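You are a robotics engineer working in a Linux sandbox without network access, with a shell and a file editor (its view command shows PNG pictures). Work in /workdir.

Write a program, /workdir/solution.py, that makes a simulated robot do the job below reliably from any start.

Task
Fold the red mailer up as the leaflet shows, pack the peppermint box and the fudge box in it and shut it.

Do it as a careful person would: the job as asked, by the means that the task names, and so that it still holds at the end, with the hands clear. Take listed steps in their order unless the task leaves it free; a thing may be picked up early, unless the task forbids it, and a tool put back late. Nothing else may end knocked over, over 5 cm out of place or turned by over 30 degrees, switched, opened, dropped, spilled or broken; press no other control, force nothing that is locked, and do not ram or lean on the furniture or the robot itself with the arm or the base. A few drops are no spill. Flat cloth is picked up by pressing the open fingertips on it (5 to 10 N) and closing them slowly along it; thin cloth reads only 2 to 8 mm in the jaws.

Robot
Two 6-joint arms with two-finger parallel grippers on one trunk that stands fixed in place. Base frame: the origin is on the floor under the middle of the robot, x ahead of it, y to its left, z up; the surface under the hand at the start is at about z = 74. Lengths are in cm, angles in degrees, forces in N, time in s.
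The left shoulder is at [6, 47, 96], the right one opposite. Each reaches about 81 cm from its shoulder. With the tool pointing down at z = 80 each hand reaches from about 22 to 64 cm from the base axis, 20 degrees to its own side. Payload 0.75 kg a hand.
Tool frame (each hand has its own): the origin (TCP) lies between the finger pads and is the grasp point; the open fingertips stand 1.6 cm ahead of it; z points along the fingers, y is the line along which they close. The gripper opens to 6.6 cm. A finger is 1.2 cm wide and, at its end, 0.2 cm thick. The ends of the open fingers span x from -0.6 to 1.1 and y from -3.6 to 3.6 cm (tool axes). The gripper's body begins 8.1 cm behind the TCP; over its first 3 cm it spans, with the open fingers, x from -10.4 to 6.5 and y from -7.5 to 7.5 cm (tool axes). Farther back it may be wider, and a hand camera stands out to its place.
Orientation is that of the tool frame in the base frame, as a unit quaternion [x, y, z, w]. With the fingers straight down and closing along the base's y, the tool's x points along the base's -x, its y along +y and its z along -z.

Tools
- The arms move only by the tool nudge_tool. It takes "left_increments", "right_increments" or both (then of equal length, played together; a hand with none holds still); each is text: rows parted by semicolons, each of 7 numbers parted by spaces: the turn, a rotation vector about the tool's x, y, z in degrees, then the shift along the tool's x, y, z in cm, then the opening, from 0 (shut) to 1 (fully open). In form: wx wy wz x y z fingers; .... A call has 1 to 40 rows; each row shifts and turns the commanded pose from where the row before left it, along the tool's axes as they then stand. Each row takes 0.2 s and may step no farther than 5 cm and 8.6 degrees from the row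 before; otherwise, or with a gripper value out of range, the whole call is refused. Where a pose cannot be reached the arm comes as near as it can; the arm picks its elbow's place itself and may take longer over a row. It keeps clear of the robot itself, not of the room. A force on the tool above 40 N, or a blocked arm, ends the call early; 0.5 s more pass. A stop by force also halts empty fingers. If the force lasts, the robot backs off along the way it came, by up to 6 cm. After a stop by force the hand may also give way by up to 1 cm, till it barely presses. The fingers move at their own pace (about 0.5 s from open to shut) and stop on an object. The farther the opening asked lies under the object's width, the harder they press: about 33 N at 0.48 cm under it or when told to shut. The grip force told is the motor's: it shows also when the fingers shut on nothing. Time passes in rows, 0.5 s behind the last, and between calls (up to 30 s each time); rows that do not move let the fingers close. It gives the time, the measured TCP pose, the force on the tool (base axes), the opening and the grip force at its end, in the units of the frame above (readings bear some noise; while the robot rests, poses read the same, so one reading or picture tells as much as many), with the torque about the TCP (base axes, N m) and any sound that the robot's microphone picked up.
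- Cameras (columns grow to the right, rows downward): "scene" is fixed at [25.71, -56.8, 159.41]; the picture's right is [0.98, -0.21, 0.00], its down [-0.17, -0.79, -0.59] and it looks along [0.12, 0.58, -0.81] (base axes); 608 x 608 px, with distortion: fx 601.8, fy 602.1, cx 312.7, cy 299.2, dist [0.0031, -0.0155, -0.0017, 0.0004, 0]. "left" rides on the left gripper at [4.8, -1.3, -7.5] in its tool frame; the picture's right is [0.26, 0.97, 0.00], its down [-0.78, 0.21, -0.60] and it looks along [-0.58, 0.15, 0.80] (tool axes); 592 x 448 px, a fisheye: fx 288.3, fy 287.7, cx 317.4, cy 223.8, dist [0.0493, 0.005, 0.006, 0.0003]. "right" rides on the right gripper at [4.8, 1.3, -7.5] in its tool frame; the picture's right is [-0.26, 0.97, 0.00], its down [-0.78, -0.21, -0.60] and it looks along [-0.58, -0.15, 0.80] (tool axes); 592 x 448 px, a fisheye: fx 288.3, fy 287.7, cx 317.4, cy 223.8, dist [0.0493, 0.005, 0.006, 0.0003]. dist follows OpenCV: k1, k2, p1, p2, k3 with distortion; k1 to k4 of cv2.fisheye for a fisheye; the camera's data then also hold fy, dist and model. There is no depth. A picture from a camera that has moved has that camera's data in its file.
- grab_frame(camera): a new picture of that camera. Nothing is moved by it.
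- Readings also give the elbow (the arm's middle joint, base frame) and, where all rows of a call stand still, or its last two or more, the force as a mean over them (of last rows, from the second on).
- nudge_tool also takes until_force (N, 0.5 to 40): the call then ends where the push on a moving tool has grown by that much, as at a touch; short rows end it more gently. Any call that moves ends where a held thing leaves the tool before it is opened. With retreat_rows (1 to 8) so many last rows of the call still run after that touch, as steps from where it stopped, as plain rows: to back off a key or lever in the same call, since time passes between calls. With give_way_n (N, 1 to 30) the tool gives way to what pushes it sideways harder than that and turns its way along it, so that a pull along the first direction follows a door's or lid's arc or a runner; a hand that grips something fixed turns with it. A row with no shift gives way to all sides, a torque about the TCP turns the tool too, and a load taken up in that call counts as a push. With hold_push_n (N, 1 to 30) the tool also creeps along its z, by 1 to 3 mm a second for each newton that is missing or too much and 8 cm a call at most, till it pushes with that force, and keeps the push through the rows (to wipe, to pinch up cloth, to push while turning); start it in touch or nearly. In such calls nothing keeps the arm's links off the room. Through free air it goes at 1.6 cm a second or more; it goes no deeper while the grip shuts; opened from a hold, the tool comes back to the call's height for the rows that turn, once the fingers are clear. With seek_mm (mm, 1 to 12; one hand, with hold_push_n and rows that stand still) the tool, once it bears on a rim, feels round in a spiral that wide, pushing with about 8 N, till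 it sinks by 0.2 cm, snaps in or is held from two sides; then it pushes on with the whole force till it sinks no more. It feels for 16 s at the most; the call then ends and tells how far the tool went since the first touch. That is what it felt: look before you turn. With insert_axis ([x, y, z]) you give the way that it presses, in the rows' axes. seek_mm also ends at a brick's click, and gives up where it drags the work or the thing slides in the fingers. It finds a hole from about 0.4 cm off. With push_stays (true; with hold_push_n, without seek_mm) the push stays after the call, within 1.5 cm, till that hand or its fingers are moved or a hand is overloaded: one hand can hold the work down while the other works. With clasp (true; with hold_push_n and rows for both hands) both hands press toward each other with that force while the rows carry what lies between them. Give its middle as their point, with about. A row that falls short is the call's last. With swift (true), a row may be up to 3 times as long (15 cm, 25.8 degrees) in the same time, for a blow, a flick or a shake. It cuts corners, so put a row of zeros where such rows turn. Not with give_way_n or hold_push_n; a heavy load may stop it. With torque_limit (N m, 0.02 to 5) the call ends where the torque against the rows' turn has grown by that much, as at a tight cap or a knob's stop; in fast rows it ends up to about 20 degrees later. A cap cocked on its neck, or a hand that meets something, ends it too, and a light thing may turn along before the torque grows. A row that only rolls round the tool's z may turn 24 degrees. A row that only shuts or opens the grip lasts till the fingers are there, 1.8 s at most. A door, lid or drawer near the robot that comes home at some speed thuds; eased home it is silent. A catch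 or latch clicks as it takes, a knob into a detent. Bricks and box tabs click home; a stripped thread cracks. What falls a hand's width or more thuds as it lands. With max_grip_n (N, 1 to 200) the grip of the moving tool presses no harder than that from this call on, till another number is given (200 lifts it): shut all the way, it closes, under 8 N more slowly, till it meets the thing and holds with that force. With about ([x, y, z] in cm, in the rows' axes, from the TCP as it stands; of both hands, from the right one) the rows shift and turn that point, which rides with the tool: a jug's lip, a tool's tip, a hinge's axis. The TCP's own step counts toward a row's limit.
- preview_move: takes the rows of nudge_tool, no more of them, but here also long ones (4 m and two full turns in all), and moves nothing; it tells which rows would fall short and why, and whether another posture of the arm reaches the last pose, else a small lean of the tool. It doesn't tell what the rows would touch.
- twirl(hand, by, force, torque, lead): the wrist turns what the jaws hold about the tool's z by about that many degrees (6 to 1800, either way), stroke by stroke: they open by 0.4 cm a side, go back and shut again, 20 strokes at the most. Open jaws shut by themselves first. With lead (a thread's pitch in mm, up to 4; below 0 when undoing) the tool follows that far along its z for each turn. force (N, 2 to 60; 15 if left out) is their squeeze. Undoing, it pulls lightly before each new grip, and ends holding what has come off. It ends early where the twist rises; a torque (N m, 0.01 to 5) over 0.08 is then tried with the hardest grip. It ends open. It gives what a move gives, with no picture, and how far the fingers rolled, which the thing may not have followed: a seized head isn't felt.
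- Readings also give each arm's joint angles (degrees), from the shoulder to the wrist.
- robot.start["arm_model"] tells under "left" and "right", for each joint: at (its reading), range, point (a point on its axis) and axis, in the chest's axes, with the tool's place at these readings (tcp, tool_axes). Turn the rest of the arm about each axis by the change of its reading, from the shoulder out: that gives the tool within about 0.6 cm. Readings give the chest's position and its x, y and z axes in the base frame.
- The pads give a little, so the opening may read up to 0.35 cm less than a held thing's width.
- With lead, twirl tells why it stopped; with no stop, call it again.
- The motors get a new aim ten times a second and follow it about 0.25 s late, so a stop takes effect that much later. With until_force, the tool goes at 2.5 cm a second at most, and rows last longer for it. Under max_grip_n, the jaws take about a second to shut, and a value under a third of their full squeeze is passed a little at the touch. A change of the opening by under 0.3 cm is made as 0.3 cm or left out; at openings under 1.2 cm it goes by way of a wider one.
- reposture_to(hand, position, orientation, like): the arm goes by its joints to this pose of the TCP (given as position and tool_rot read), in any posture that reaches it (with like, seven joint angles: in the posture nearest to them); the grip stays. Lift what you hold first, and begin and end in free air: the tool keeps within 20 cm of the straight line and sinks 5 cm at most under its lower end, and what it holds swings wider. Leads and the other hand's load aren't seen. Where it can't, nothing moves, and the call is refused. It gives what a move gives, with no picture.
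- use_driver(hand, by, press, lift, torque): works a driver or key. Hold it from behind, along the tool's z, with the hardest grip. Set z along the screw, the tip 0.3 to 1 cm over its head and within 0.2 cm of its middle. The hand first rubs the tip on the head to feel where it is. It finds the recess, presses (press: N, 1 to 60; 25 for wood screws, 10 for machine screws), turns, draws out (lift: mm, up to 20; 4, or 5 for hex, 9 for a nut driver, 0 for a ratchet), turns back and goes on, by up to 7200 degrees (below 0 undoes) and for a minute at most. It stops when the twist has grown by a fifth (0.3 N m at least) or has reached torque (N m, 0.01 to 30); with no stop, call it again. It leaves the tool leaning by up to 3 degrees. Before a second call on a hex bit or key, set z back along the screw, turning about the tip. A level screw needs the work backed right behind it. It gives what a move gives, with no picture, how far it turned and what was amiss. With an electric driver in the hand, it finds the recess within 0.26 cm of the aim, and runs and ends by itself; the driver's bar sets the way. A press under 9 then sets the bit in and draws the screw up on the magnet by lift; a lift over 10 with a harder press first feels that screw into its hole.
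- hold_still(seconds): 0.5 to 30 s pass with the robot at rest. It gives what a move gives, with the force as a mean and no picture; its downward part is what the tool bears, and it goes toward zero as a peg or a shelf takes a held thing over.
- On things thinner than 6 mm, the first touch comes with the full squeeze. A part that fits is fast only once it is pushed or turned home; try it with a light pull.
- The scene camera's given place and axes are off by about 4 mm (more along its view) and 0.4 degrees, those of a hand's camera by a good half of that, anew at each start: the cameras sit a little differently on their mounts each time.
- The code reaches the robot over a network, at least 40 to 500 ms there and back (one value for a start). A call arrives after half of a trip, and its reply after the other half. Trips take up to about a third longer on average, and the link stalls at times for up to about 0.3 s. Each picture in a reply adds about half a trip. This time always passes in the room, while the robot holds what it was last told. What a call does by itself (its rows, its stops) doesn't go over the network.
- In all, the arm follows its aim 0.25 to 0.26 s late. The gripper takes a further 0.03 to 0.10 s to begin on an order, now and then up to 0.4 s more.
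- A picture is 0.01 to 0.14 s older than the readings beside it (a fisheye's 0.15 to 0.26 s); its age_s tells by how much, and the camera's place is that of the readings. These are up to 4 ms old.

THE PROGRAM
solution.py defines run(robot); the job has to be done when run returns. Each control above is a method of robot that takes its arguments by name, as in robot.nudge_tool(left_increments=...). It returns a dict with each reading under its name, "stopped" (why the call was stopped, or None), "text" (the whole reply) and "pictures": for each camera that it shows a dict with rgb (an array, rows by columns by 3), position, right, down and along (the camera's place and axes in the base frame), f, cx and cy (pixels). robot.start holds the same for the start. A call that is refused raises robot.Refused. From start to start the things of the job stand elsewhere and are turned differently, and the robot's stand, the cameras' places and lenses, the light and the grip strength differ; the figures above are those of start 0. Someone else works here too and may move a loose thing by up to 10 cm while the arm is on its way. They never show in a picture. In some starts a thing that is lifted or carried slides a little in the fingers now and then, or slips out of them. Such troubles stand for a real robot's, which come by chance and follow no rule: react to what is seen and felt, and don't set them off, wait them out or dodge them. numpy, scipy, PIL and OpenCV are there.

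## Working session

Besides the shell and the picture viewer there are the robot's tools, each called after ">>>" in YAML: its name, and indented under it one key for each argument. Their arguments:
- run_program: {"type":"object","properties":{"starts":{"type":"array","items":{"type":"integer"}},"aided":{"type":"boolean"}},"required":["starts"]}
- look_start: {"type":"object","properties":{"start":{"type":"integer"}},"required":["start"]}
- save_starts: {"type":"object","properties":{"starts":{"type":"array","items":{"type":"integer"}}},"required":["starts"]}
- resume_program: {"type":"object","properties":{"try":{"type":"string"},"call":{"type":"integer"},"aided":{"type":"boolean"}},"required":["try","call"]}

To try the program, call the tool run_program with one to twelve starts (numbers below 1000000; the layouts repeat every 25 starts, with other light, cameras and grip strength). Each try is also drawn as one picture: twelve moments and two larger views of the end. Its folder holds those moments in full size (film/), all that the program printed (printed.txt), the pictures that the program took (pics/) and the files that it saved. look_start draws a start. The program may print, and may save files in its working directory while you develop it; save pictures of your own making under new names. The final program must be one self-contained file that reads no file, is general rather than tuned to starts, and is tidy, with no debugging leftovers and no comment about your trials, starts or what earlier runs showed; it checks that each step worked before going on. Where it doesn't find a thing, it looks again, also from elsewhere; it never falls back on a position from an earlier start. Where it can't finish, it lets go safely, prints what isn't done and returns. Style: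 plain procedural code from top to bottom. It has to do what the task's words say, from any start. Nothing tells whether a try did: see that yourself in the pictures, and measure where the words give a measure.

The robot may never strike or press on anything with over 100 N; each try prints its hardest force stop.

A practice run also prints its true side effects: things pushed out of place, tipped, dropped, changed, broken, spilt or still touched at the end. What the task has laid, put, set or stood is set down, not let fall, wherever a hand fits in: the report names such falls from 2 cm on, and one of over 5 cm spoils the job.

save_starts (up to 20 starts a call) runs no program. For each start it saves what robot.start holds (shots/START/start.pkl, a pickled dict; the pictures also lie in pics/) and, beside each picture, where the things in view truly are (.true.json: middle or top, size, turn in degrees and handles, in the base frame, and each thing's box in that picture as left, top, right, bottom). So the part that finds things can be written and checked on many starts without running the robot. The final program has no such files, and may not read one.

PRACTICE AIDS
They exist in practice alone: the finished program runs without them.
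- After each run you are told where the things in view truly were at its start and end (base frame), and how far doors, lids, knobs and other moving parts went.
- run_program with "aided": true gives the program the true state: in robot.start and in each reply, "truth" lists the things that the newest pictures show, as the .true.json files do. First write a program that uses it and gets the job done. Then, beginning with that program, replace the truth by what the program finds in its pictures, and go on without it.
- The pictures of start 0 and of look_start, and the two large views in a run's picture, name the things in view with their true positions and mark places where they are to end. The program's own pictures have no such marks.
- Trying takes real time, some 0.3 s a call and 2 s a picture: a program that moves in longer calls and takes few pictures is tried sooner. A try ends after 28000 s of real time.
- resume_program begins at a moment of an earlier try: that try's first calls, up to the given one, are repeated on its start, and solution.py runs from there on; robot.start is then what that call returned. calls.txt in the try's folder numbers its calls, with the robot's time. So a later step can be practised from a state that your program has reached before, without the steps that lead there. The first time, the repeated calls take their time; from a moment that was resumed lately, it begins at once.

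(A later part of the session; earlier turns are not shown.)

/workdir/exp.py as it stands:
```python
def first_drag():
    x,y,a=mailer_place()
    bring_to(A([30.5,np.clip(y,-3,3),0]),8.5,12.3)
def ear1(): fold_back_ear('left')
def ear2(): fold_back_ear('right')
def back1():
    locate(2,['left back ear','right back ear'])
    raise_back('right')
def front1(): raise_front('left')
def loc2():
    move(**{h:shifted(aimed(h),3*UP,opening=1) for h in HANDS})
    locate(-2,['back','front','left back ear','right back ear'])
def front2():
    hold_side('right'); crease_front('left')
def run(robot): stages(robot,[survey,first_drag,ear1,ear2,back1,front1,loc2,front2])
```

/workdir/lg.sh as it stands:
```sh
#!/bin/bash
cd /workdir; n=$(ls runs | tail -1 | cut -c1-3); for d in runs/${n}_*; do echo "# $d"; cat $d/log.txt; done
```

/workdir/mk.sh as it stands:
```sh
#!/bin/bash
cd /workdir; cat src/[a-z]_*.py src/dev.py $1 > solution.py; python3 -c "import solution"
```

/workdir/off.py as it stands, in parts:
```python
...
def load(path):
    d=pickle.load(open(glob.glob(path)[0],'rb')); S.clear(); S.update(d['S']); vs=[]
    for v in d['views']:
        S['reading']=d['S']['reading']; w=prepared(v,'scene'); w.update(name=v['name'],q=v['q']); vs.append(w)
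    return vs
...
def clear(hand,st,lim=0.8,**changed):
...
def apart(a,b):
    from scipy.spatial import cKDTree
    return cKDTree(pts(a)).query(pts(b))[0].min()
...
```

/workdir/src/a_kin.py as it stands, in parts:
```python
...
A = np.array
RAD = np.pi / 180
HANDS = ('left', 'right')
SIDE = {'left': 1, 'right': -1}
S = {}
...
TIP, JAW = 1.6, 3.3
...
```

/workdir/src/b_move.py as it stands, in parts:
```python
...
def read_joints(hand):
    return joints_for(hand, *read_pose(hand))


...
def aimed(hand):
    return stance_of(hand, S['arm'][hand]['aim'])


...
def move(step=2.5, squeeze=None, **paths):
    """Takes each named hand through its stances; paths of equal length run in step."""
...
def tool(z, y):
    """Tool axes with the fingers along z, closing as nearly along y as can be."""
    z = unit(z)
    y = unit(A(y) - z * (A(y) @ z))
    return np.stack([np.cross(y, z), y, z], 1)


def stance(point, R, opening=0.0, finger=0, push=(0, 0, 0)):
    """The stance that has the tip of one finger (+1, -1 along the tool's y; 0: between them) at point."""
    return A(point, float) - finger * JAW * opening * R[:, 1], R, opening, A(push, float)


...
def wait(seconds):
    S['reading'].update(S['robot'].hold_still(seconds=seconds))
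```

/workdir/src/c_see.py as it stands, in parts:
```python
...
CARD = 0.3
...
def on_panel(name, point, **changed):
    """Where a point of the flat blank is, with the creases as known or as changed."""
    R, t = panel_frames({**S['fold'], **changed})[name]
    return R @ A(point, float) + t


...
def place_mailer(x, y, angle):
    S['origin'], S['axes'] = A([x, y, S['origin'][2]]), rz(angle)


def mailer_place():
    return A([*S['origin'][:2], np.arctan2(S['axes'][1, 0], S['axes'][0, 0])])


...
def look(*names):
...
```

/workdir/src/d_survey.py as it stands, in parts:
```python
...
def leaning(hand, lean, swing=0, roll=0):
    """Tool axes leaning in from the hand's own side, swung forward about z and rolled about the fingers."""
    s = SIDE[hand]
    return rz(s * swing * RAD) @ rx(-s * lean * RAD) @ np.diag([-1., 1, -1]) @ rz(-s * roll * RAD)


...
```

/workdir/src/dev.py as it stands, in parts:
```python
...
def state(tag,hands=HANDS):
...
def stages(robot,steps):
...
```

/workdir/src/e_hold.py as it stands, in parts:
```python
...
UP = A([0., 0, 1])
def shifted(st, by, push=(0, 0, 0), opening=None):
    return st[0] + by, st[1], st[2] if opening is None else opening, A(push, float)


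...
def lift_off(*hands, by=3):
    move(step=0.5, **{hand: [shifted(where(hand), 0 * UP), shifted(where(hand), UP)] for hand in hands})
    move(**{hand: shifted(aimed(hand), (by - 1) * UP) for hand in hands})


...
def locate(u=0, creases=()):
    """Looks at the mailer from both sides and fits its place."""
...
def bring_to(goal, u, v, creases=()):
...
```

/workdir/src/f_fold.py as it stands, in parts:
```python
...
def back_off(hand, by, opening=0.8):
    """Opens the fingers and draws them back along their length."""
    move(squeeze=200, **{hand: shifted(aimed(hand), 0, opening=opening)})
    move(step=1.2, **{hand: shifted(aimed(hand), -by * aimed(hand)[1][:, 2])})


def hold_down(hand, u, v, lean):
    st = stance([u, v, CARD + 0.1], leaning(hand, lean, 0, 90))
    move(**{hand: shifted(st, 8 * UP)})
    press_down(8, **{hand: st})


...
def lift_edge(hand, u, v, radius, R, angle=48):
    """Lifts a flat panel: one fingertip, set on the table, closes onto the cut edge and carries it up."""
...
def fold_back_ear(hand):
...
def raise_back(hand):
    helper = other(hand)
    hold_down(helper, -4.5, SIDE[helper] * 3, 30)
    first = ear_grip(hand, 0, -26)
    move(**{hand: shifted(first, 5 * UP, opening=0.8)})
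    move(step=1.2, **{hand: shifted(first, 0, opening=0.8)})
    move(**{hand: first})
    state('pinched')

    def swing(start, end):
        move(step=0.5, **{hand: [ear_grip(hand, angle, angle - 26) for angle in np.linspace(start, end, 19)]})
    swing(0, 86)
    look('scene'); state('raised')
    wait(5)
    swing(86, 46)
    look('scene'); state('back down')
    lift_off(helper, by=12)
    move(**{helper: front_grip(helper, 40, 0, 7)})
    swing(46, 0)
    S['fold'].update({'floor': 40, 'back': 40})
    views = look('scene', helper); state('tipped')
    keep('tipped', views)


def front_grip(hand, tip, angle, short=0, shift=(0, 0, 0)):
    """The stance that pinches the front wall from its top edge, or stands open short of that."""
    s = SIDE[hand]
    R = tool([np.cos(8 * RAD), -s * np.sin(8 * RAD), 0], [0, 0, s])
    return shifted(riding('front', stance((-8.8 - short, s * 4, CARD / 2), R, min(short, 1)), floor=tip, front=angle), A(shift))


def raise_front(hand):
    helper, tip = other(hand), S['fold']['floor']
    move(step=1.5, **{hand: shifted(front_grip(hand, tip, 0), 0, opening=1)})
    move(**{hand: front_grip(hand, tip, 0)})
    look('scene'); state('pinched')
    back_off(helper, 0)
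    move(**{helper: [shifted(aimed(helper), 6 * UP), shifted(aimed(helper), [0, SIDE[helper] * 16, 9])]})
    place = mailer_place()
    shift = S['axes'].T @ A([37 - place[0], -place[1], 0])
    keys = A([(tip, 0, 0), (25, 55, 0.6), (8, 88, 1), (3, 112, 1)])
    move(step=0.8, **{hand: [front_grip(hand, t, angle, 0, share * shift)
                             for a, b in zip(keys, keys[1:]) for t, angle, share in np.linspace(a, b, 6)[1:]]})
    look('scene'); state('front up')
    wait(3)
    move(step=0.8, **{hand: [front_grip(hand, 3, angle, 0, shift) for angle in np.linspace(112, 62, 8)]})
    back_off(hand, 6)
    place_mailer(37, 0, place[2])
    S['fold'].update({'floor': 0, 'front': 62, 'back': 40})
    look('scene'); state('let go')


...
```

```bash
cd /workdir && grep -n "reach" runs/033_start7/calls.txt | cut -c1-300 | head; sed -n '126,131p' runs/033_start7/calls.txt | cut -c1-200; python3 - <<'E'
import pickle,glob
from off import *
for f in sorted(glob.glob('runs/033_start7/ck_*'))[:2]:
    d=pickle.load(open(f,'rb')); S.clear(); S.update(d['S']); r=S['reading']
    print(f,r['left_joint angles'],read_joints('left')/RAD, [ (k,r[k]) for k in r if 'reach' in k])
d=pickle.load(open(sorted(glob.glob('runs/033_start7/ck_*'))[0],'rb')); S.clear(); S.update(d['S'])
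for sh in (7,4,0): print(clear('left',front_grip('left',40,0,sh),3))
print(S['reading']['text'][:100])
E
```

```text
126 253.4 s grab_frame
127 254.8 s hold_still
128 256.1 s nudge_tool
129 257.1 s nudge_tool
130 258.3 s hold_still
131 258.6 s grab_frame
runs/033_start7/ck_254.8.pkl [93.4, 29.6, 0.0, 97.2, -56.3, 65.3, 32.8] [ 93.37  29.47  97.29 -56.32  65.3   32.88] []
runs/033_start7/ck_291.4.pkl [73.1, 25.7, 0.0, 102.8, -32.3, 42.0, 6.7] [ 73.11  25.69 102.9  -32.43  42.     6.9 ] [('left hand out of reach, approached as far as the arm can', "row 1 (row 1: the arm would meet the robot's body; short by 2.7 cm and 1.0 degrees)")]
q[94, 29, 97, -58, 66, 34]
platform 0.9(f-1); q[91, 31, 98, -60, 62, 36]
F -0.1(f+1 d3.2); platform 0.6(rail); q[87, 34, 99, -64, 58, 38]
clock: 254.8
left_position: [18.43, 1.51, 88.17]
left_tool_rot: [0.65, 0.636, 0.266, 0.32]
left_wris
```

```bash
cd /workdir
python3 - <<'E'
p='src/f_fold.py'; s=open(p).read()
s=s.replace("front_grip(helper, 40, 0, 7)","front_grip(helper, 42, 15, 7)").replace("{'floor': 40, 'back': 40}","{'floor': 42, 'back': 42}")
s=s.replace("front_grip(hand, tip, 0)","front_grip(hand, tip, 15)").replace("keys = A([(tip, 0, 0), (25, 55, 0.6)","keys = A([(tip, 15, 0), (25, 58, 0.6)")
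open(p,'w').write(s)
E
./mk.sh exp.py; python3 - <<'E'
import pickle,glob
from off import *
d=pickle.load(open(sorted(glob.glob('runs/033_start7/ck_*'))[0],'rb')); S.clear(); S.update(d['S'])
S['origin'][0]=29.5
for sh in (7,4,0): print(clear('left',shifted(front_grip('left',42,15,sh),0,opening=1),5))
E
```

```text
F 4.3(f-1 d0.0); q[86, 22, 95, -38, 60, 16]
F 1.5(f-1 d0.0); q[84, 24, 96, -40, 55, 17]
floor 4.3(f-1 d0.0); F 0.9(f-1 d3.0); lfe 3.5(f-1 d4.5); platform 1.6(f-1); q[81, 28, 97, -43, 50, 19]
```

>>> resume_program:
  try: "033_start7"
  call: 127
  aided: true

```text
start 7: the program ran to its end; ended at 361 s after 39 calls; force stops 0; side effects: post box right inner is still touched; picture: runs/034_start7/film.png
truly, at the start (base frame, cm): red mailer middle [35.3, -4.2, 74.1], turned -81.0 degrees; peppermint box middle [45.3, 26.8, 74.8], turned -57.0 degrees; red mailer inside top [35.7, -4.2, 74.3], turned -81.0 degrees; fudge box middle [53.4, -30.3, 74.9], turned 10.0 degrees; red mailer right wall top middle [38.0, -20.5, 74.1], turned to 0.0 degrees (shut 90.0, open 0.0); red mailer right inner wall middle [38.6, -23.9, 74.1], turned to 0.0 degrees (shut 90.0, open 0.0); red mailer right outer wall middle [37.4, -17.1, 74.1], turned to -0.0 degrees (shut 90.0, open 0.0); red mailer right front ear middle [28.7, -17.5, 74.1], turned to -0.0 degrees (shut 90.0, open 0.0); red mailer right back ear middle [45.8, -14.7, 74.1], turned to 0.0 degrees (shut 90.0, open 0.0); red mailer left front ear middle [24.8, 6.2, 74.1], turned to -0.0 degrees (shut 90.0, open 0.0); red mailer left wall top middle [32.6, 12.0, 74.1], turned to 0.0 degrees (shut 90.0, open 0.0); red mailer left outer wall middle [33.2, 8.6, 74.1], turned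 to -0.0 degrees (shut 90.0, open 0.0); red mailer left inner wall middle [32.0, 15.4, 74.1], turned to 0.0 degrees (shut 90.0, open 0.0); red mailer front wall middle [26.6, -5.7, 74.1], turned to 0.0 degrees (shut 90.0, open 0.0); red mailer left back ear middle [41.9, 9.0, 74.1], turned to 0.0 degrees (shut 90.0, open 0.0); red mailer back wall middle [44.0, -2.8, 74.1], turned to -0.0 degrees (shut 90.0, open 0.0)
truly, at the end (base frame, cm): red mailer middle [42.9, 0.8, 74.2], turned -105.0 degrees; peppermint box middle [47.8, 28.3, 74.8], turned -35.0 degrees; red mailer inside top [43.3, 0.7, 74.3], turned -105.0 degrees; fudge box middle [53.4, -30.3, 74.9], turned 10.0 degrees; red mailer right inner wall middle [37.8, -18.4, 74.1], turned to 1.0 degrees (shut 90.0, open 0.0); red mailer right wall top middle [38.6, -15.1, 74.1], turned to -0.6 degrees (shut 90.0, open 0.0); red mailer right outer wall middle [39.5, -11.7, 74.2], turned to -0.4 degrees (shut 90.0, open 0.0); red mailer right front ear middle [33.0, -8.9, 76.9], turned to 0.0 degrees (shut 90.0, open 0.0); red mailer right back ear middle [46.8, -10.0, 78.0], turned to 89.5 degrees (shut 90.0, open 0.0); red mailer front wall middle [36.0, 2.7, 76.9], turned to 62.4 degrees (shut 90.0, open 0.0); red mailer right lid wing middle [54.6, -13.7, 81.3], turned to 0.2 degrees (shut 90.0, open 0.0); red mailer back wall middle [50.8, -1.3, 76.1], turned to 37.3 degrees (shut 90.0, open 0.0); red mailer left front ear middle [39.2, 14.2, 76.8], turned to 0.2 degrees (shut 90.0, open 0.0); red mailer lid middle [57.5, -3.0, 81.3], turned to -0.4 degrees (shut 90.0, open 0.0); red mailer left outer wall middle [46.3, 13.4, 74.2], turned to 0.1 degrees (shut 90.0, open 0.0); red mailer left back ear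 middle [51.7, 8.4, 78.0], turned to 87.6 degrees (shut 90.0, open 0.0)
truly, parts that move: red mailer right wall top turns from 90 (shut) to 0 (open) degrees: 0 at the start, -0.6 to 0 on the way, -0.6 at the end; red mailer right inner wall turns from 90 (shut) to 0 (open) degrees: 0 at the start, 0 to 1 on the way, 1 at the end; red mailer right outer wall turns from 90 (shut) to 0 (open) degrees: -0 at the start, -0.4 to 0.2 on the way, -0.4 at the end; red mailer right front ear turns from 90 (shut) to 0 (open) degrees: -0 at the start, -0 to -0 on the way, 0 at the end; red mailer right back ear turns from 90 (shut) to 0 (open) degrees: 0 at the start, 0 to 102.2 on the way, 89.5 at the end; red mailer left front ear turns from 90 (shut) to 0 (open) degrees: -0 at the start, -0 to 0.2 on the way, 0.2 at the end; red mailer left wall top turns from 90 (shut) to 0 (open) degrees: 0 at the start, 0 to 0 on the way, -0 at the end; red mailer left outer wall turns from 90 (shut) to 0 (open) degrees: -0 at the start, -0 to 0.8 on the way, 0.1 at the end
```

```bash
cd /workdir && ./lg.sh
```

```text
# runs/034_start7
pinched M(1.6,0.2,4.1,y1,t40) B=38 F=11 L=3 rbe=90 |l -4.5,4.1,9.9 e0.3,0.1,-0.1 f5 w0.21 |r 9.0,-9.2,2.7 e0.3,0.3,-0.2 f19 w0.18 
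front up M(6.7,2.0,0.7,y-0,t5) B=40 F=109 lbe=88 rbe=90 |l 2.2,6.0,3.6 e0.1,0.0,0.1 f21 w0.18 |r 9.2,-25.4,11.5 e0.5,0.1,-0.4 f13 
let go M(-0.0,-0.1,0.1,y-0,t0) B=40 F=60 lbe=88 rbe=90 |l -9.3,4.8,9.1 e0.2,-0.0,0.1 f16 |r 2.8,-27.4,11.7 e0.5,0.1,-0.1 f7 
== front1 done, call 144, t=291 M(-0.0,-0.1,0.1,y-0,t0) B=40 F=60 lbe=88 rbe=90 |l -9.3,4.8,9.1 e0.2,-0.0,0.1 f14 |r 2.8,-27.4,11.7 e0.5,0.1,-0.1 f7 
located 0.97 place [36.87  0.1   3.14] F=63 B=40 lbe=92 rbe=95
    M(0.1,-0.2,0.1,y-0,t0) lbe=88 rbe=90 
== loc2 done, call 150, t=299 M(0.1,-0.2,0.1,y-0,t0) lbe=88 rbe=90 |l -1.8,12.9,14.2 e0.1,0.0,0.2 f13 |r -1.2,-13.1,13.9 e0.6,0.0,-0.1 f14 
pushed M(5.5,0.4,0.2,y-16,t0) B=37 F=104 lbe=88 rbe=90 |l -1.7,-0.3,1.2 e-0.4,-0.3,0.0 f21 |r 0.4,-16.8,0.8 e0.3,0.2,0.1 f14 
let go M(6.1,0.4,0.2,y-18,t0) B=37 F=62 lbe=88 rbe=90 ri=1 |l -8.0,0.0,12.4 e0.0,0.0,-0.2 f9 |r 0.5,-16.8,0.8 e0.4,0.3,0.1 f14 
== front2 done, call 166, t=361 M(6.1,0.4,0.2,y-18,t0) B=37 F=62 lbe=88 rbe=90 ri=1 |l -7.9,-0.0,12.5 e0.0,-0.0,-0.1 f7 |r 0.5,-16.8,0.8 e0.4,0.3,0.1 f14 
```

```bash
cd /workdir
python3 - <<'E'
p='src/f_fold.py'; s=open(p).read()
s=s.replace("R = tool([np.cos(8 * RAD), -s * np.sin(8 * RAD), 0], [0, 0, s])","R = tool([np.cos(12 * RAD), -s * np.sin(12 * RAD), 0], [0, 0, s])").replace("s * 4, CARD / 2), R, min","s * 5.5, CARD / 2), R, min")
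a=s.index("    shift = S['axes'].T @ A([37"); 
s=s[:a]+'''    shift = S['axes'].T @ A([39 - place[0], -place[1], 0])
    keys = A([(tip, 15, 0), (25, 58, 0.6), (8, 88, 1), (2, 120, 1)])
    move(step=0.8, **{hand: [front_grip(hand, t, angle, 0, share * shift)
                             for a, b in zip(keys, keys[1:]) for t, angle, share in np.linspace(a, b, 6)[1:]]})
    place_mailer(39, 0, place[2])
    look('scene'); state('front up')
    wait(30)
    move(step=0.8, **{hand: [front_grip(hand, 1, angle) for angle in np.linspace(120, 88, 6)]})
    S['fold'].update({'floor': 0, 'front': 88, 'back': 40})
    look('scene'); state('upright')


def fold_front_ear(hand):
    """One finger of the open gripper sweeps the ear round; closing then presses it against the wall."""
    s = SIDE[hand]
    R = leaning(hand, 28, 0, 90)
    path = [stance((u, s * v, 2.8), R, 0.75, -s) for u, v in
            ((-8.6, 12.6), (-6.3, 12.6), (-3.6, 12.2), (-2, 10.2), (-1.9, 8), (-2.6, 6.3))]
    pinch = stance((-5.45, s * 6.3, 2.8), R)
    move(**{hand: [shifted(path[0], [0, s * 5, 9]), shifted(path[0], [0, s * 2, 4])]})
    move(step=1, **{hand: path[0]})
    move(step=0.6, **{hand: path[1:]})
    look('scene'); state('swept')
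    move(step=0.4, squeeze=10, **{hand: pinch})
    wait(3)
    look('scene'); state('pinched')
    move(step=0.6, squeeze=200, **{hand: path[:2:-1]})
    move(**{hand: shifted(aimed(hand), [0, s * 4, 8])})
    S['fold'][hand + ' front ear'] = 90
    look('scene'); state('let go')


def let_front_go(hand):
    move(step=0.8, **{hand: [front_grip(hand, 0, angle) for angle in np.linspace(88, 70, 4)]})
    back_off(hand, 7)
    S['fold']['front'] = 69


def on_side(hand, outer, bend, reach, u=-0.8):
    """A point on the outer face of an inner wall, for angles of the outer wall and of each of the two top creases."""
    return on_panel(hand + ' inner', (u, SIDE[hand] * (16.8 + reach), 0),
                    **{hand + ' outer': outer, hand + ' top': bend, hand + ' inner': bend})


def start_side(hand):
    """Bends a side wall up until its inner wall stays standing."""
    s = SIDE[hand]
    lift_edge(hand, -0.8, 23.07, 6.6, leaning(hand, 7), 56)
    look('scene'); state('lifted')

    def at(outer, bend, reach, lean):
        return stance(on_side(hand, outer, bend, reach), leaning(hand, lean), 0.6, s)
    move(**{hand: [at(0, 10, 9, 45), at(0, 3, 8, 45)]})
    keys = [(0, 4, 6, 45), (2, 9, 5, 45), (12, 14, 4.5, 45), (25, 19, 4.4, 45), (40, 27, 4.4, 40), (55, 38, 4.4, 30),
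            (68, 50, 4.4, 20)]
    for part in (keys[:3], keys[3:5], keys[5:]):
        move(step=0.6, **{hand: [at(*key) for key in part]})
        look('scene'); state('pushed')
    wait(3)
    move(step=1, **{hand: [at(*key) for key in keys[:2:-1]]})
    move(**{hand: shifted(aimed(hand), [0, s * 4, 9])})
    S['fold'].update({hand + ' outer': 32, hand + ' top': 22, hand + ' inner': 22})
    look('scene'); state('let go')


'''
open(p,'w').write(s)
E
cat > exp.py <<'E'
def first_drag():
    x,y,a=mailer_place()
    bring_to(A([30.5,np.clip(y,-3,3),0]),8.5,12.3)
def ear1(): fold_back_ear('left')
def ear2(): fold_back_ear('right')
def back1():
    locate(2,['left back ear','right back ear'])
    raise_back('right')
def front1(): raise_front('left')
def ear3():
    fold_front_ear('right'); let_front_go('left')
def loc2():
    move(**{h:shifted(aimed(h),3*UP,opening=1) for h in HANDS})
    locate(-2,['back','front','left back ear','right back ear','right front ear'])
def side1():
    hold_down('left',-0.8,2,22)
    start_side('right')
    lift_off('left',by=12)
def run(robot): stages(robot,[survey,first_drag,ear1,ear2,back1,front1,ear3,loc2,side1])
E
./mk.sh exp.py; python3 - <<'E'
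import pickle,glob
from off import *
d=pickle.load(open(sorted(glob.glob('runs/033_start7/ck_*'))[0],'rb')); S.clear(); S.update(d['S'])
print(clear('left',shifted(front_grip('left',42,15,0),0,opening=1),3))
place_mailer(39,0,0); S['fold'].update(floor=0,back=40,front=88)
print(clear('left',front_grip('left',2,120),3,front=120))
H=front_grip('left',1,88); R=leaning('right',28,0,90)
for u,v in ((-8.6,12.6),(-2,10.2),(-2.6,6.3)):
    st=stance((u,-v,2.8),R,.75,1); print(clear('right',st,2),apart(st,H))
print(clear('left',stance([-.8,2,.4],leaning('left',22,0,90)),2,front=69))
E
```

```text
F 0.9(f-1 d3.2); lfe 2.0(f-1 d4.0); platform 2.0(f-1); q[79, 24, 105, -47, 43, 22]
floor 2.7(f+1 d0.0); F -0.1(f+1 d3.0); lfe 1.7(f+1 d4.0); lbe 0.4(rail d9.7); q[43, 54, 62, 31, 81, -54]
rfe 1.2(f+1 d3.5); q[48, 23, 126, 62, 21, 81] 9.052875109991312
F 1.0(f-1 d1.8); rfe 0.9(f-1 d4.0); q[43, 30, 111, 48, 28, 92] 6.3137368933836076
F 1.5(f-1 d5.0); rfe 1.5(f-1 d5.2); q[48, 33, 105, 43, 28, 101] 2.734447309444739
floor -0.1(f+1 d0.0); lbe 1.3(rail d9.7); table 0.2(f+1 d0.0); q[49, 45, 83, 24, 37, 122]
```

```bash
cd /workdir && ls && wc -l src/*.py exp.py
```

```text
exp.py
fits.pkl
kin.py
lg.sh
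mk.sh
off.py
old
pics
poses.pkl
rect.py
runs
shots
solution.py
src
start0
t.py
t2.py
vis.py
   79 src/a_kin.py
  155 src/b_move.py
  283 src/c_see.py
   24 src/d_survey.py
   59 src/dev.py
   57 src/e_hold.py
  194 src/f_fold.py
   19 exp.py
  870 total
```

```bash
cd /workdir && cat src/a_kin.py src/b_move.py
```

```text
import cv2
import numpy as np
from scipy.ndimage import map_coordinates
from scipy.spatial.transform import Rotation as Rot

A = np.array
RAD = np.pi / 180
HANDS = ('left', 'right')
SIDE = {'left': 1, 'right': -1}
S = {}


class Trouble(Exception):
    """A step that could not be done."""


# ---------------------------------------------------------------- arm geometry
UPPER, FORE, WRIST, BEND = 30.594, 30.0, 19.95, np.arctan2(6, 30)
TIP, JAW = 1.6, 3.3


def unit(v):
    return A(v, float) / np.linalg.norm(v)


def rx(a):
    return A([[1, 0, 0], [0, np.cos(a), -np.sin(a)], [0, np.sin(a), np.cos(a)]])


def ry(a):
    return A([[np.cos(a), 0, np.sin(a)], [0, 1, 0], [-np.sin(a), 0, np.cos(a)]])


def rz(a):
    return A([[np.cos(a), -np.sin(a), 0], [np.sin(a), np.cos(a), 0], [0, 0, 1]])


def turn_of(R):
    return Rot.from_matrix(R).as_rotvec()


def turned(w):
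    return Rot.from_rotvec(w).as_matrix()


def chain(hand, q):
    """TCP, tool axes, and a point and the axis of each joint."""
    s, shoulder = SIDE[hand], S['shoulder'][hand]
    R1 = rz(-s * q[0])
    elbow = shoulder + UPPER * (R1 @ ry(q[1] + BEND))[:, 2]
    R3 = R1 @ ry(q[1] + q[2])
    wrist = elbow + FORE * R3[:, 2]
    R4 = R3 @ rz(-s * q[3])
    R = R4 @ ry(q[4]) @ rz(-s * q[5])
    points = A([shoulder, shoulder, elbow, wrist, wrist, wrist])
    axes = A([[0, 0, -s], R1[:, 1], R1[:, 1], -s * R3[:, 2], R4[:, 1], -s * R[:, 2]])
    return wrist + WRIST * R[:, 2], R, points, axes


def jacobian(hand, q, point):
    points, axes = chain(hand, q)[2:]
    return np.vstack([np.cross(axes, point - points).T, axes.T])


def joints_for(hand, p, R):
    """Joint angles for a TCP pose, elbow up and wrist bent forward."""
    s = SIDE[hand]
    w = p - WRIST * R[:, 2] - S['shoulder'][hand]
    d = np.linalg.norm(w)
    if d > UPPER + FORE - 0.2:
        raise Trouble('a place is out of reach of the %s hand' % hand)
    swing, slope = np.arctan2(w[1], w[0]), np.arctan2(np.hypot(w[0], w[1]), w[2])
    upper = slope - np.arccos((UPPER ** 2 + d * d - FORE ** 2) / (2 * UPPER * d))
    fore = slope + np.arccos((FORE ** 2 + d * d - UPPER ** 2) / (2 * FORE * d))
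    W = (rz(swing) @ ry(fore)).T @ R
    return A([-s * swing, upper - BEND, fore - upper + BEND, -s * np.arctan2(W[1, 2], W[0, 2]),
              np.arccos(np.clip(W[2, 2], -1, 1)), -s * np.arctan2(W[2, 1], -W[2, 0])])


# ---------------------------------------------------------------- moving
# A stance is (point between the fingertips, tool axes, opening, push) in the mailer's frame:
# origin under the middle of its floor, u toward the lid, v to the left, z up.
STIFFNESS = A([280, 430, 700, 90, 180, 50]) / RAD
LOWEST, HIGHEST = A([-170, -100, 5, -170, 7, -170]) * RAD, A([170, 68, 172, 170, 122, 170]) * RAD
LAG_UP = A([0.2, 0.7, 0.5, 0.2, 0.25, 0.2]) * RAD
LAG_DOWN = A([-0.2, -1.15, -0.55, -0.3, -0.28, -0.15]) * RAD


def read_pose(hand):
    r = S['reading']
    return A(r[hand + '_position'], float), Rot.from_quat(r[hand + '_tool_rot']).as_matrix()


def read_joints(hand):
    return joints_for(hand, *read_pose(hand))


def set_up(robot):
    start = robot.start
    S.update(robot=robot, reading=dict(start), origin=A([0., 0, 74]), axes=np.eye(3), shoulder={}, arm={},
             scene_shift=np.zeros(6), fold=dict.fromkeys(PANELS, 0))
    for hand in HANDS:
        S['shoulder'][hand] = A(start['arm_model'][hand]['point'][1]) + np.round(start['chest position'], 1)
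        S['arm'][hand] = dict(offset=np.zeros(6), mount=np.zeros(6), up=LAG_UP.copy(), down=LAG_DOWN.copy(),
                              opening=1.0)
    take_readings_as_aim()


def take_readings_as_aim():
    for hand in HANDS:
        S['arm'][hand].update(sent=read_pose(hand), aim=read_joints(hand), driven=read_joints(hand), way=np.zeros(6),
                              push=np.zeros(3))


def stance_of(hand, q):
    p, R = chain(hand, q + S['arm'][hand]['offset'])[:2]
    arm = S['arm'][hand]
    return S['axes'].T @ (p + TIP * R[:, 2] - S['origin']), S['axes'].T @ R, arm['opening'], arm['push']


def where(hand):
    return stance_of(hand, read_joints(hand))


def aimed(hand):
    return stance_of(hand, S['arm'][hand]['aim'])


def motor_angles(hand, p, R):
    R = S['axes'] @ R
    q = joints_for(hand, S['origin'] + S['axes'] @ p - TIP * R[:, 2], R) - S['arm'][hand]['offset']
    if np.any(q < LOWEST) or np.any(q > HIGHEST):
        raise Trouble('the %s arm cannot take a posture: %s' % (hand, np.round(q / RAD)))
    return q


def row_to(hand, q, opening, push):
    """The row that takes the joints to q, led by their friction and by the wanted push."""
    arm = S['arm'][hand]
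    p, R = chain(hand, q)[:2]
    bend = jacobian(hand, q, p + TIP * R[:, 2])[:3].T @ (S['axes'] @ push) / STIFFNESS
    arm['way'] = np.clip(arm['way'] + (q + bend - arm['driven']) / (0.06 * RAD), -1, 1)
    lead = arm['down'] + (arm['up'] - arm['down']) * (arm['way'] + 1) / 2
    p, R = chain(hand, q + lead + bend)[:2]
    p0, R0 = arm['sent']
    w, d = turn_of(R0.T @ R), R0.T @ (p - p0)
    w, d = w / max(1, np.linalg.norm(w) / (8.4 * RAD)), d / max(1, np.linalg.norm(d) / 4.9)
    arm.update(sent=(p0 + R0 @ d, R0 @ turned(w)), aim=q, driven=q + bend, opening=opening, push=push)
    return ' '.join('%.4f' % x for x in (*w / RAD, *d, opening))


def send(rows, **options):
    """Plays rows; False if the robot stopped short."""
    count = len(next(iter(rows.values())))
    for first in range(0, count, 40):
        reply = S['robot'].nudge_tool(**{hand + '_increments': ';'.join(rows[hand][first:first + 40])
                                         for hand in rows}, **options)
        S['reading'].update(reply)
        if reply['stopped'] or 'out of reach' in reply['text']:
            note('stop', reply['stopped'] or [k for k in reply if 'reach' in k])
            take_readings_as_aim()
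            return False
    return True


def between(hand, a, b, t):
    """Joint angles part of the way from a to b: the wrist turns evenly while the fingertips go straight."""
    point = (1 - t) * stance_of(hand, a)[0] + t * stance_of(hand, b)[0]
    q = a + t * (b - a)
    for _ in range(3):
        tip = stance_of(hand, q)[0]
        q[:3] += np.linalg.solve(jacobian(hand, q, S['origin'] + S['axes'] @ tip)[:3, :3], S['axes'] @ (point - tip))
    return q


def move(step=2.5, squeeze=None, **paths):
    """Takes each named hand through its stances; paths of equal length run in step."""
    paths = {hand: [aimed(hand)] + (path if isinstance(path, list) else [path]) for hand, path in paths.items()}
    angles = {hand: [S['arm'][hand]['aim']] + [motor_angles(hand, *st[:2]) for st in path[1:]]
              for hand, path in paths.items()}
    rows = {hand: [] for hand in paths}
    for leg in range(1, max(len(path) for path in paths.values())):
        ends = {hand: (min(leg, len(path)) - 1, min(leg, len(path) - 1)) for hand, path in paths.items()}
        n = int(np.ceil(max(max(np.linalg.norm(paths[hand][j][0] - paths[hand][i][0]) / step, 0.5,
                                np.linalg.norm(angles[hand][j] - angles[hand][i]) / (5.5 * RAD))
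                            for hand, (i, j) in ends.items()) - 1e-6))
        for hand, (i, j) in ends.items():
            a, b = paths[hand][i], paths[hand][j]
            for t in np.arange(1, n + 1) / n:
                q = between(hand, angles[hand][i], angles[hand][j], t)
                rows[hand].append(row_to(hand, q, a[2] + t * (b[2] - a[2]), a[3] + t * (b[3] - a[3])))
    return send(rows, **({} if squeeze is None else {'max_grip_n': squeeze}))


def settle(*hands, within=0.08, tries=3):
    """In free air: relearns each joint's lag and closes what is left of the way."""
    for attempt in range(tries + 1):
        rows = {}
        for hand in hands:
            arm, q = S['arm'][hand], read_joints(hand)
            miss = arm['aim'] - q
            lag = joints_for(hand, *arm['sent']) - q
            arm['up'] = np.where(arm['way'] > 0.99, arm['up'] + np.clip(lag - arm['up'], -0.01, 0.01) * 0.8, arm['up'])
            arm['down'] = np.where(arm['way'] < -0.99, arm['down'] + np.clip(lag - arm['down'], -0.01, 0.01) * 0.8,
                                   arm['down'])
            if np.linalg.norm(where(hand)[0] - aimed(hand)[0]) > within and attempt < tries:
                arm['way'] = np.where(np.abs(miss) > 0.04 * RAD, np.sign(miss), arm['way'] * 0.9)
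                rows[hand] = [row_to(hand, arm['aim'], arm['opening'], arm['push'])]
        if not rows:
            return
        send(rows)


def tool(z, y):
    """Tool axes with the fingers along z, closing as nearly along y as can be."""
    z = unit(z)
    y = unit(A(y) - z * (A(y) @ z))
    return np.stack([np.cross(y, z), y, z], 1)


def stance(point, R, opening=0.0, finger=0, push=(0, 0, 0)):
    """The stance that has the tip of one finger (+1, -1 along the tool's y; 0: between them) at point."""
    return A(point, float) - finger * JAW * opening * R[:, 1], R, opening, A(push, float)


def pressing(hand, push):
    """The stance that stays where the hand is and pushes."""
    return (*where(hand)[:3], A(push, float))


def wait(seconds):
    S['reading'].update(S['robot'].hold_still(seconds=seconds))
```

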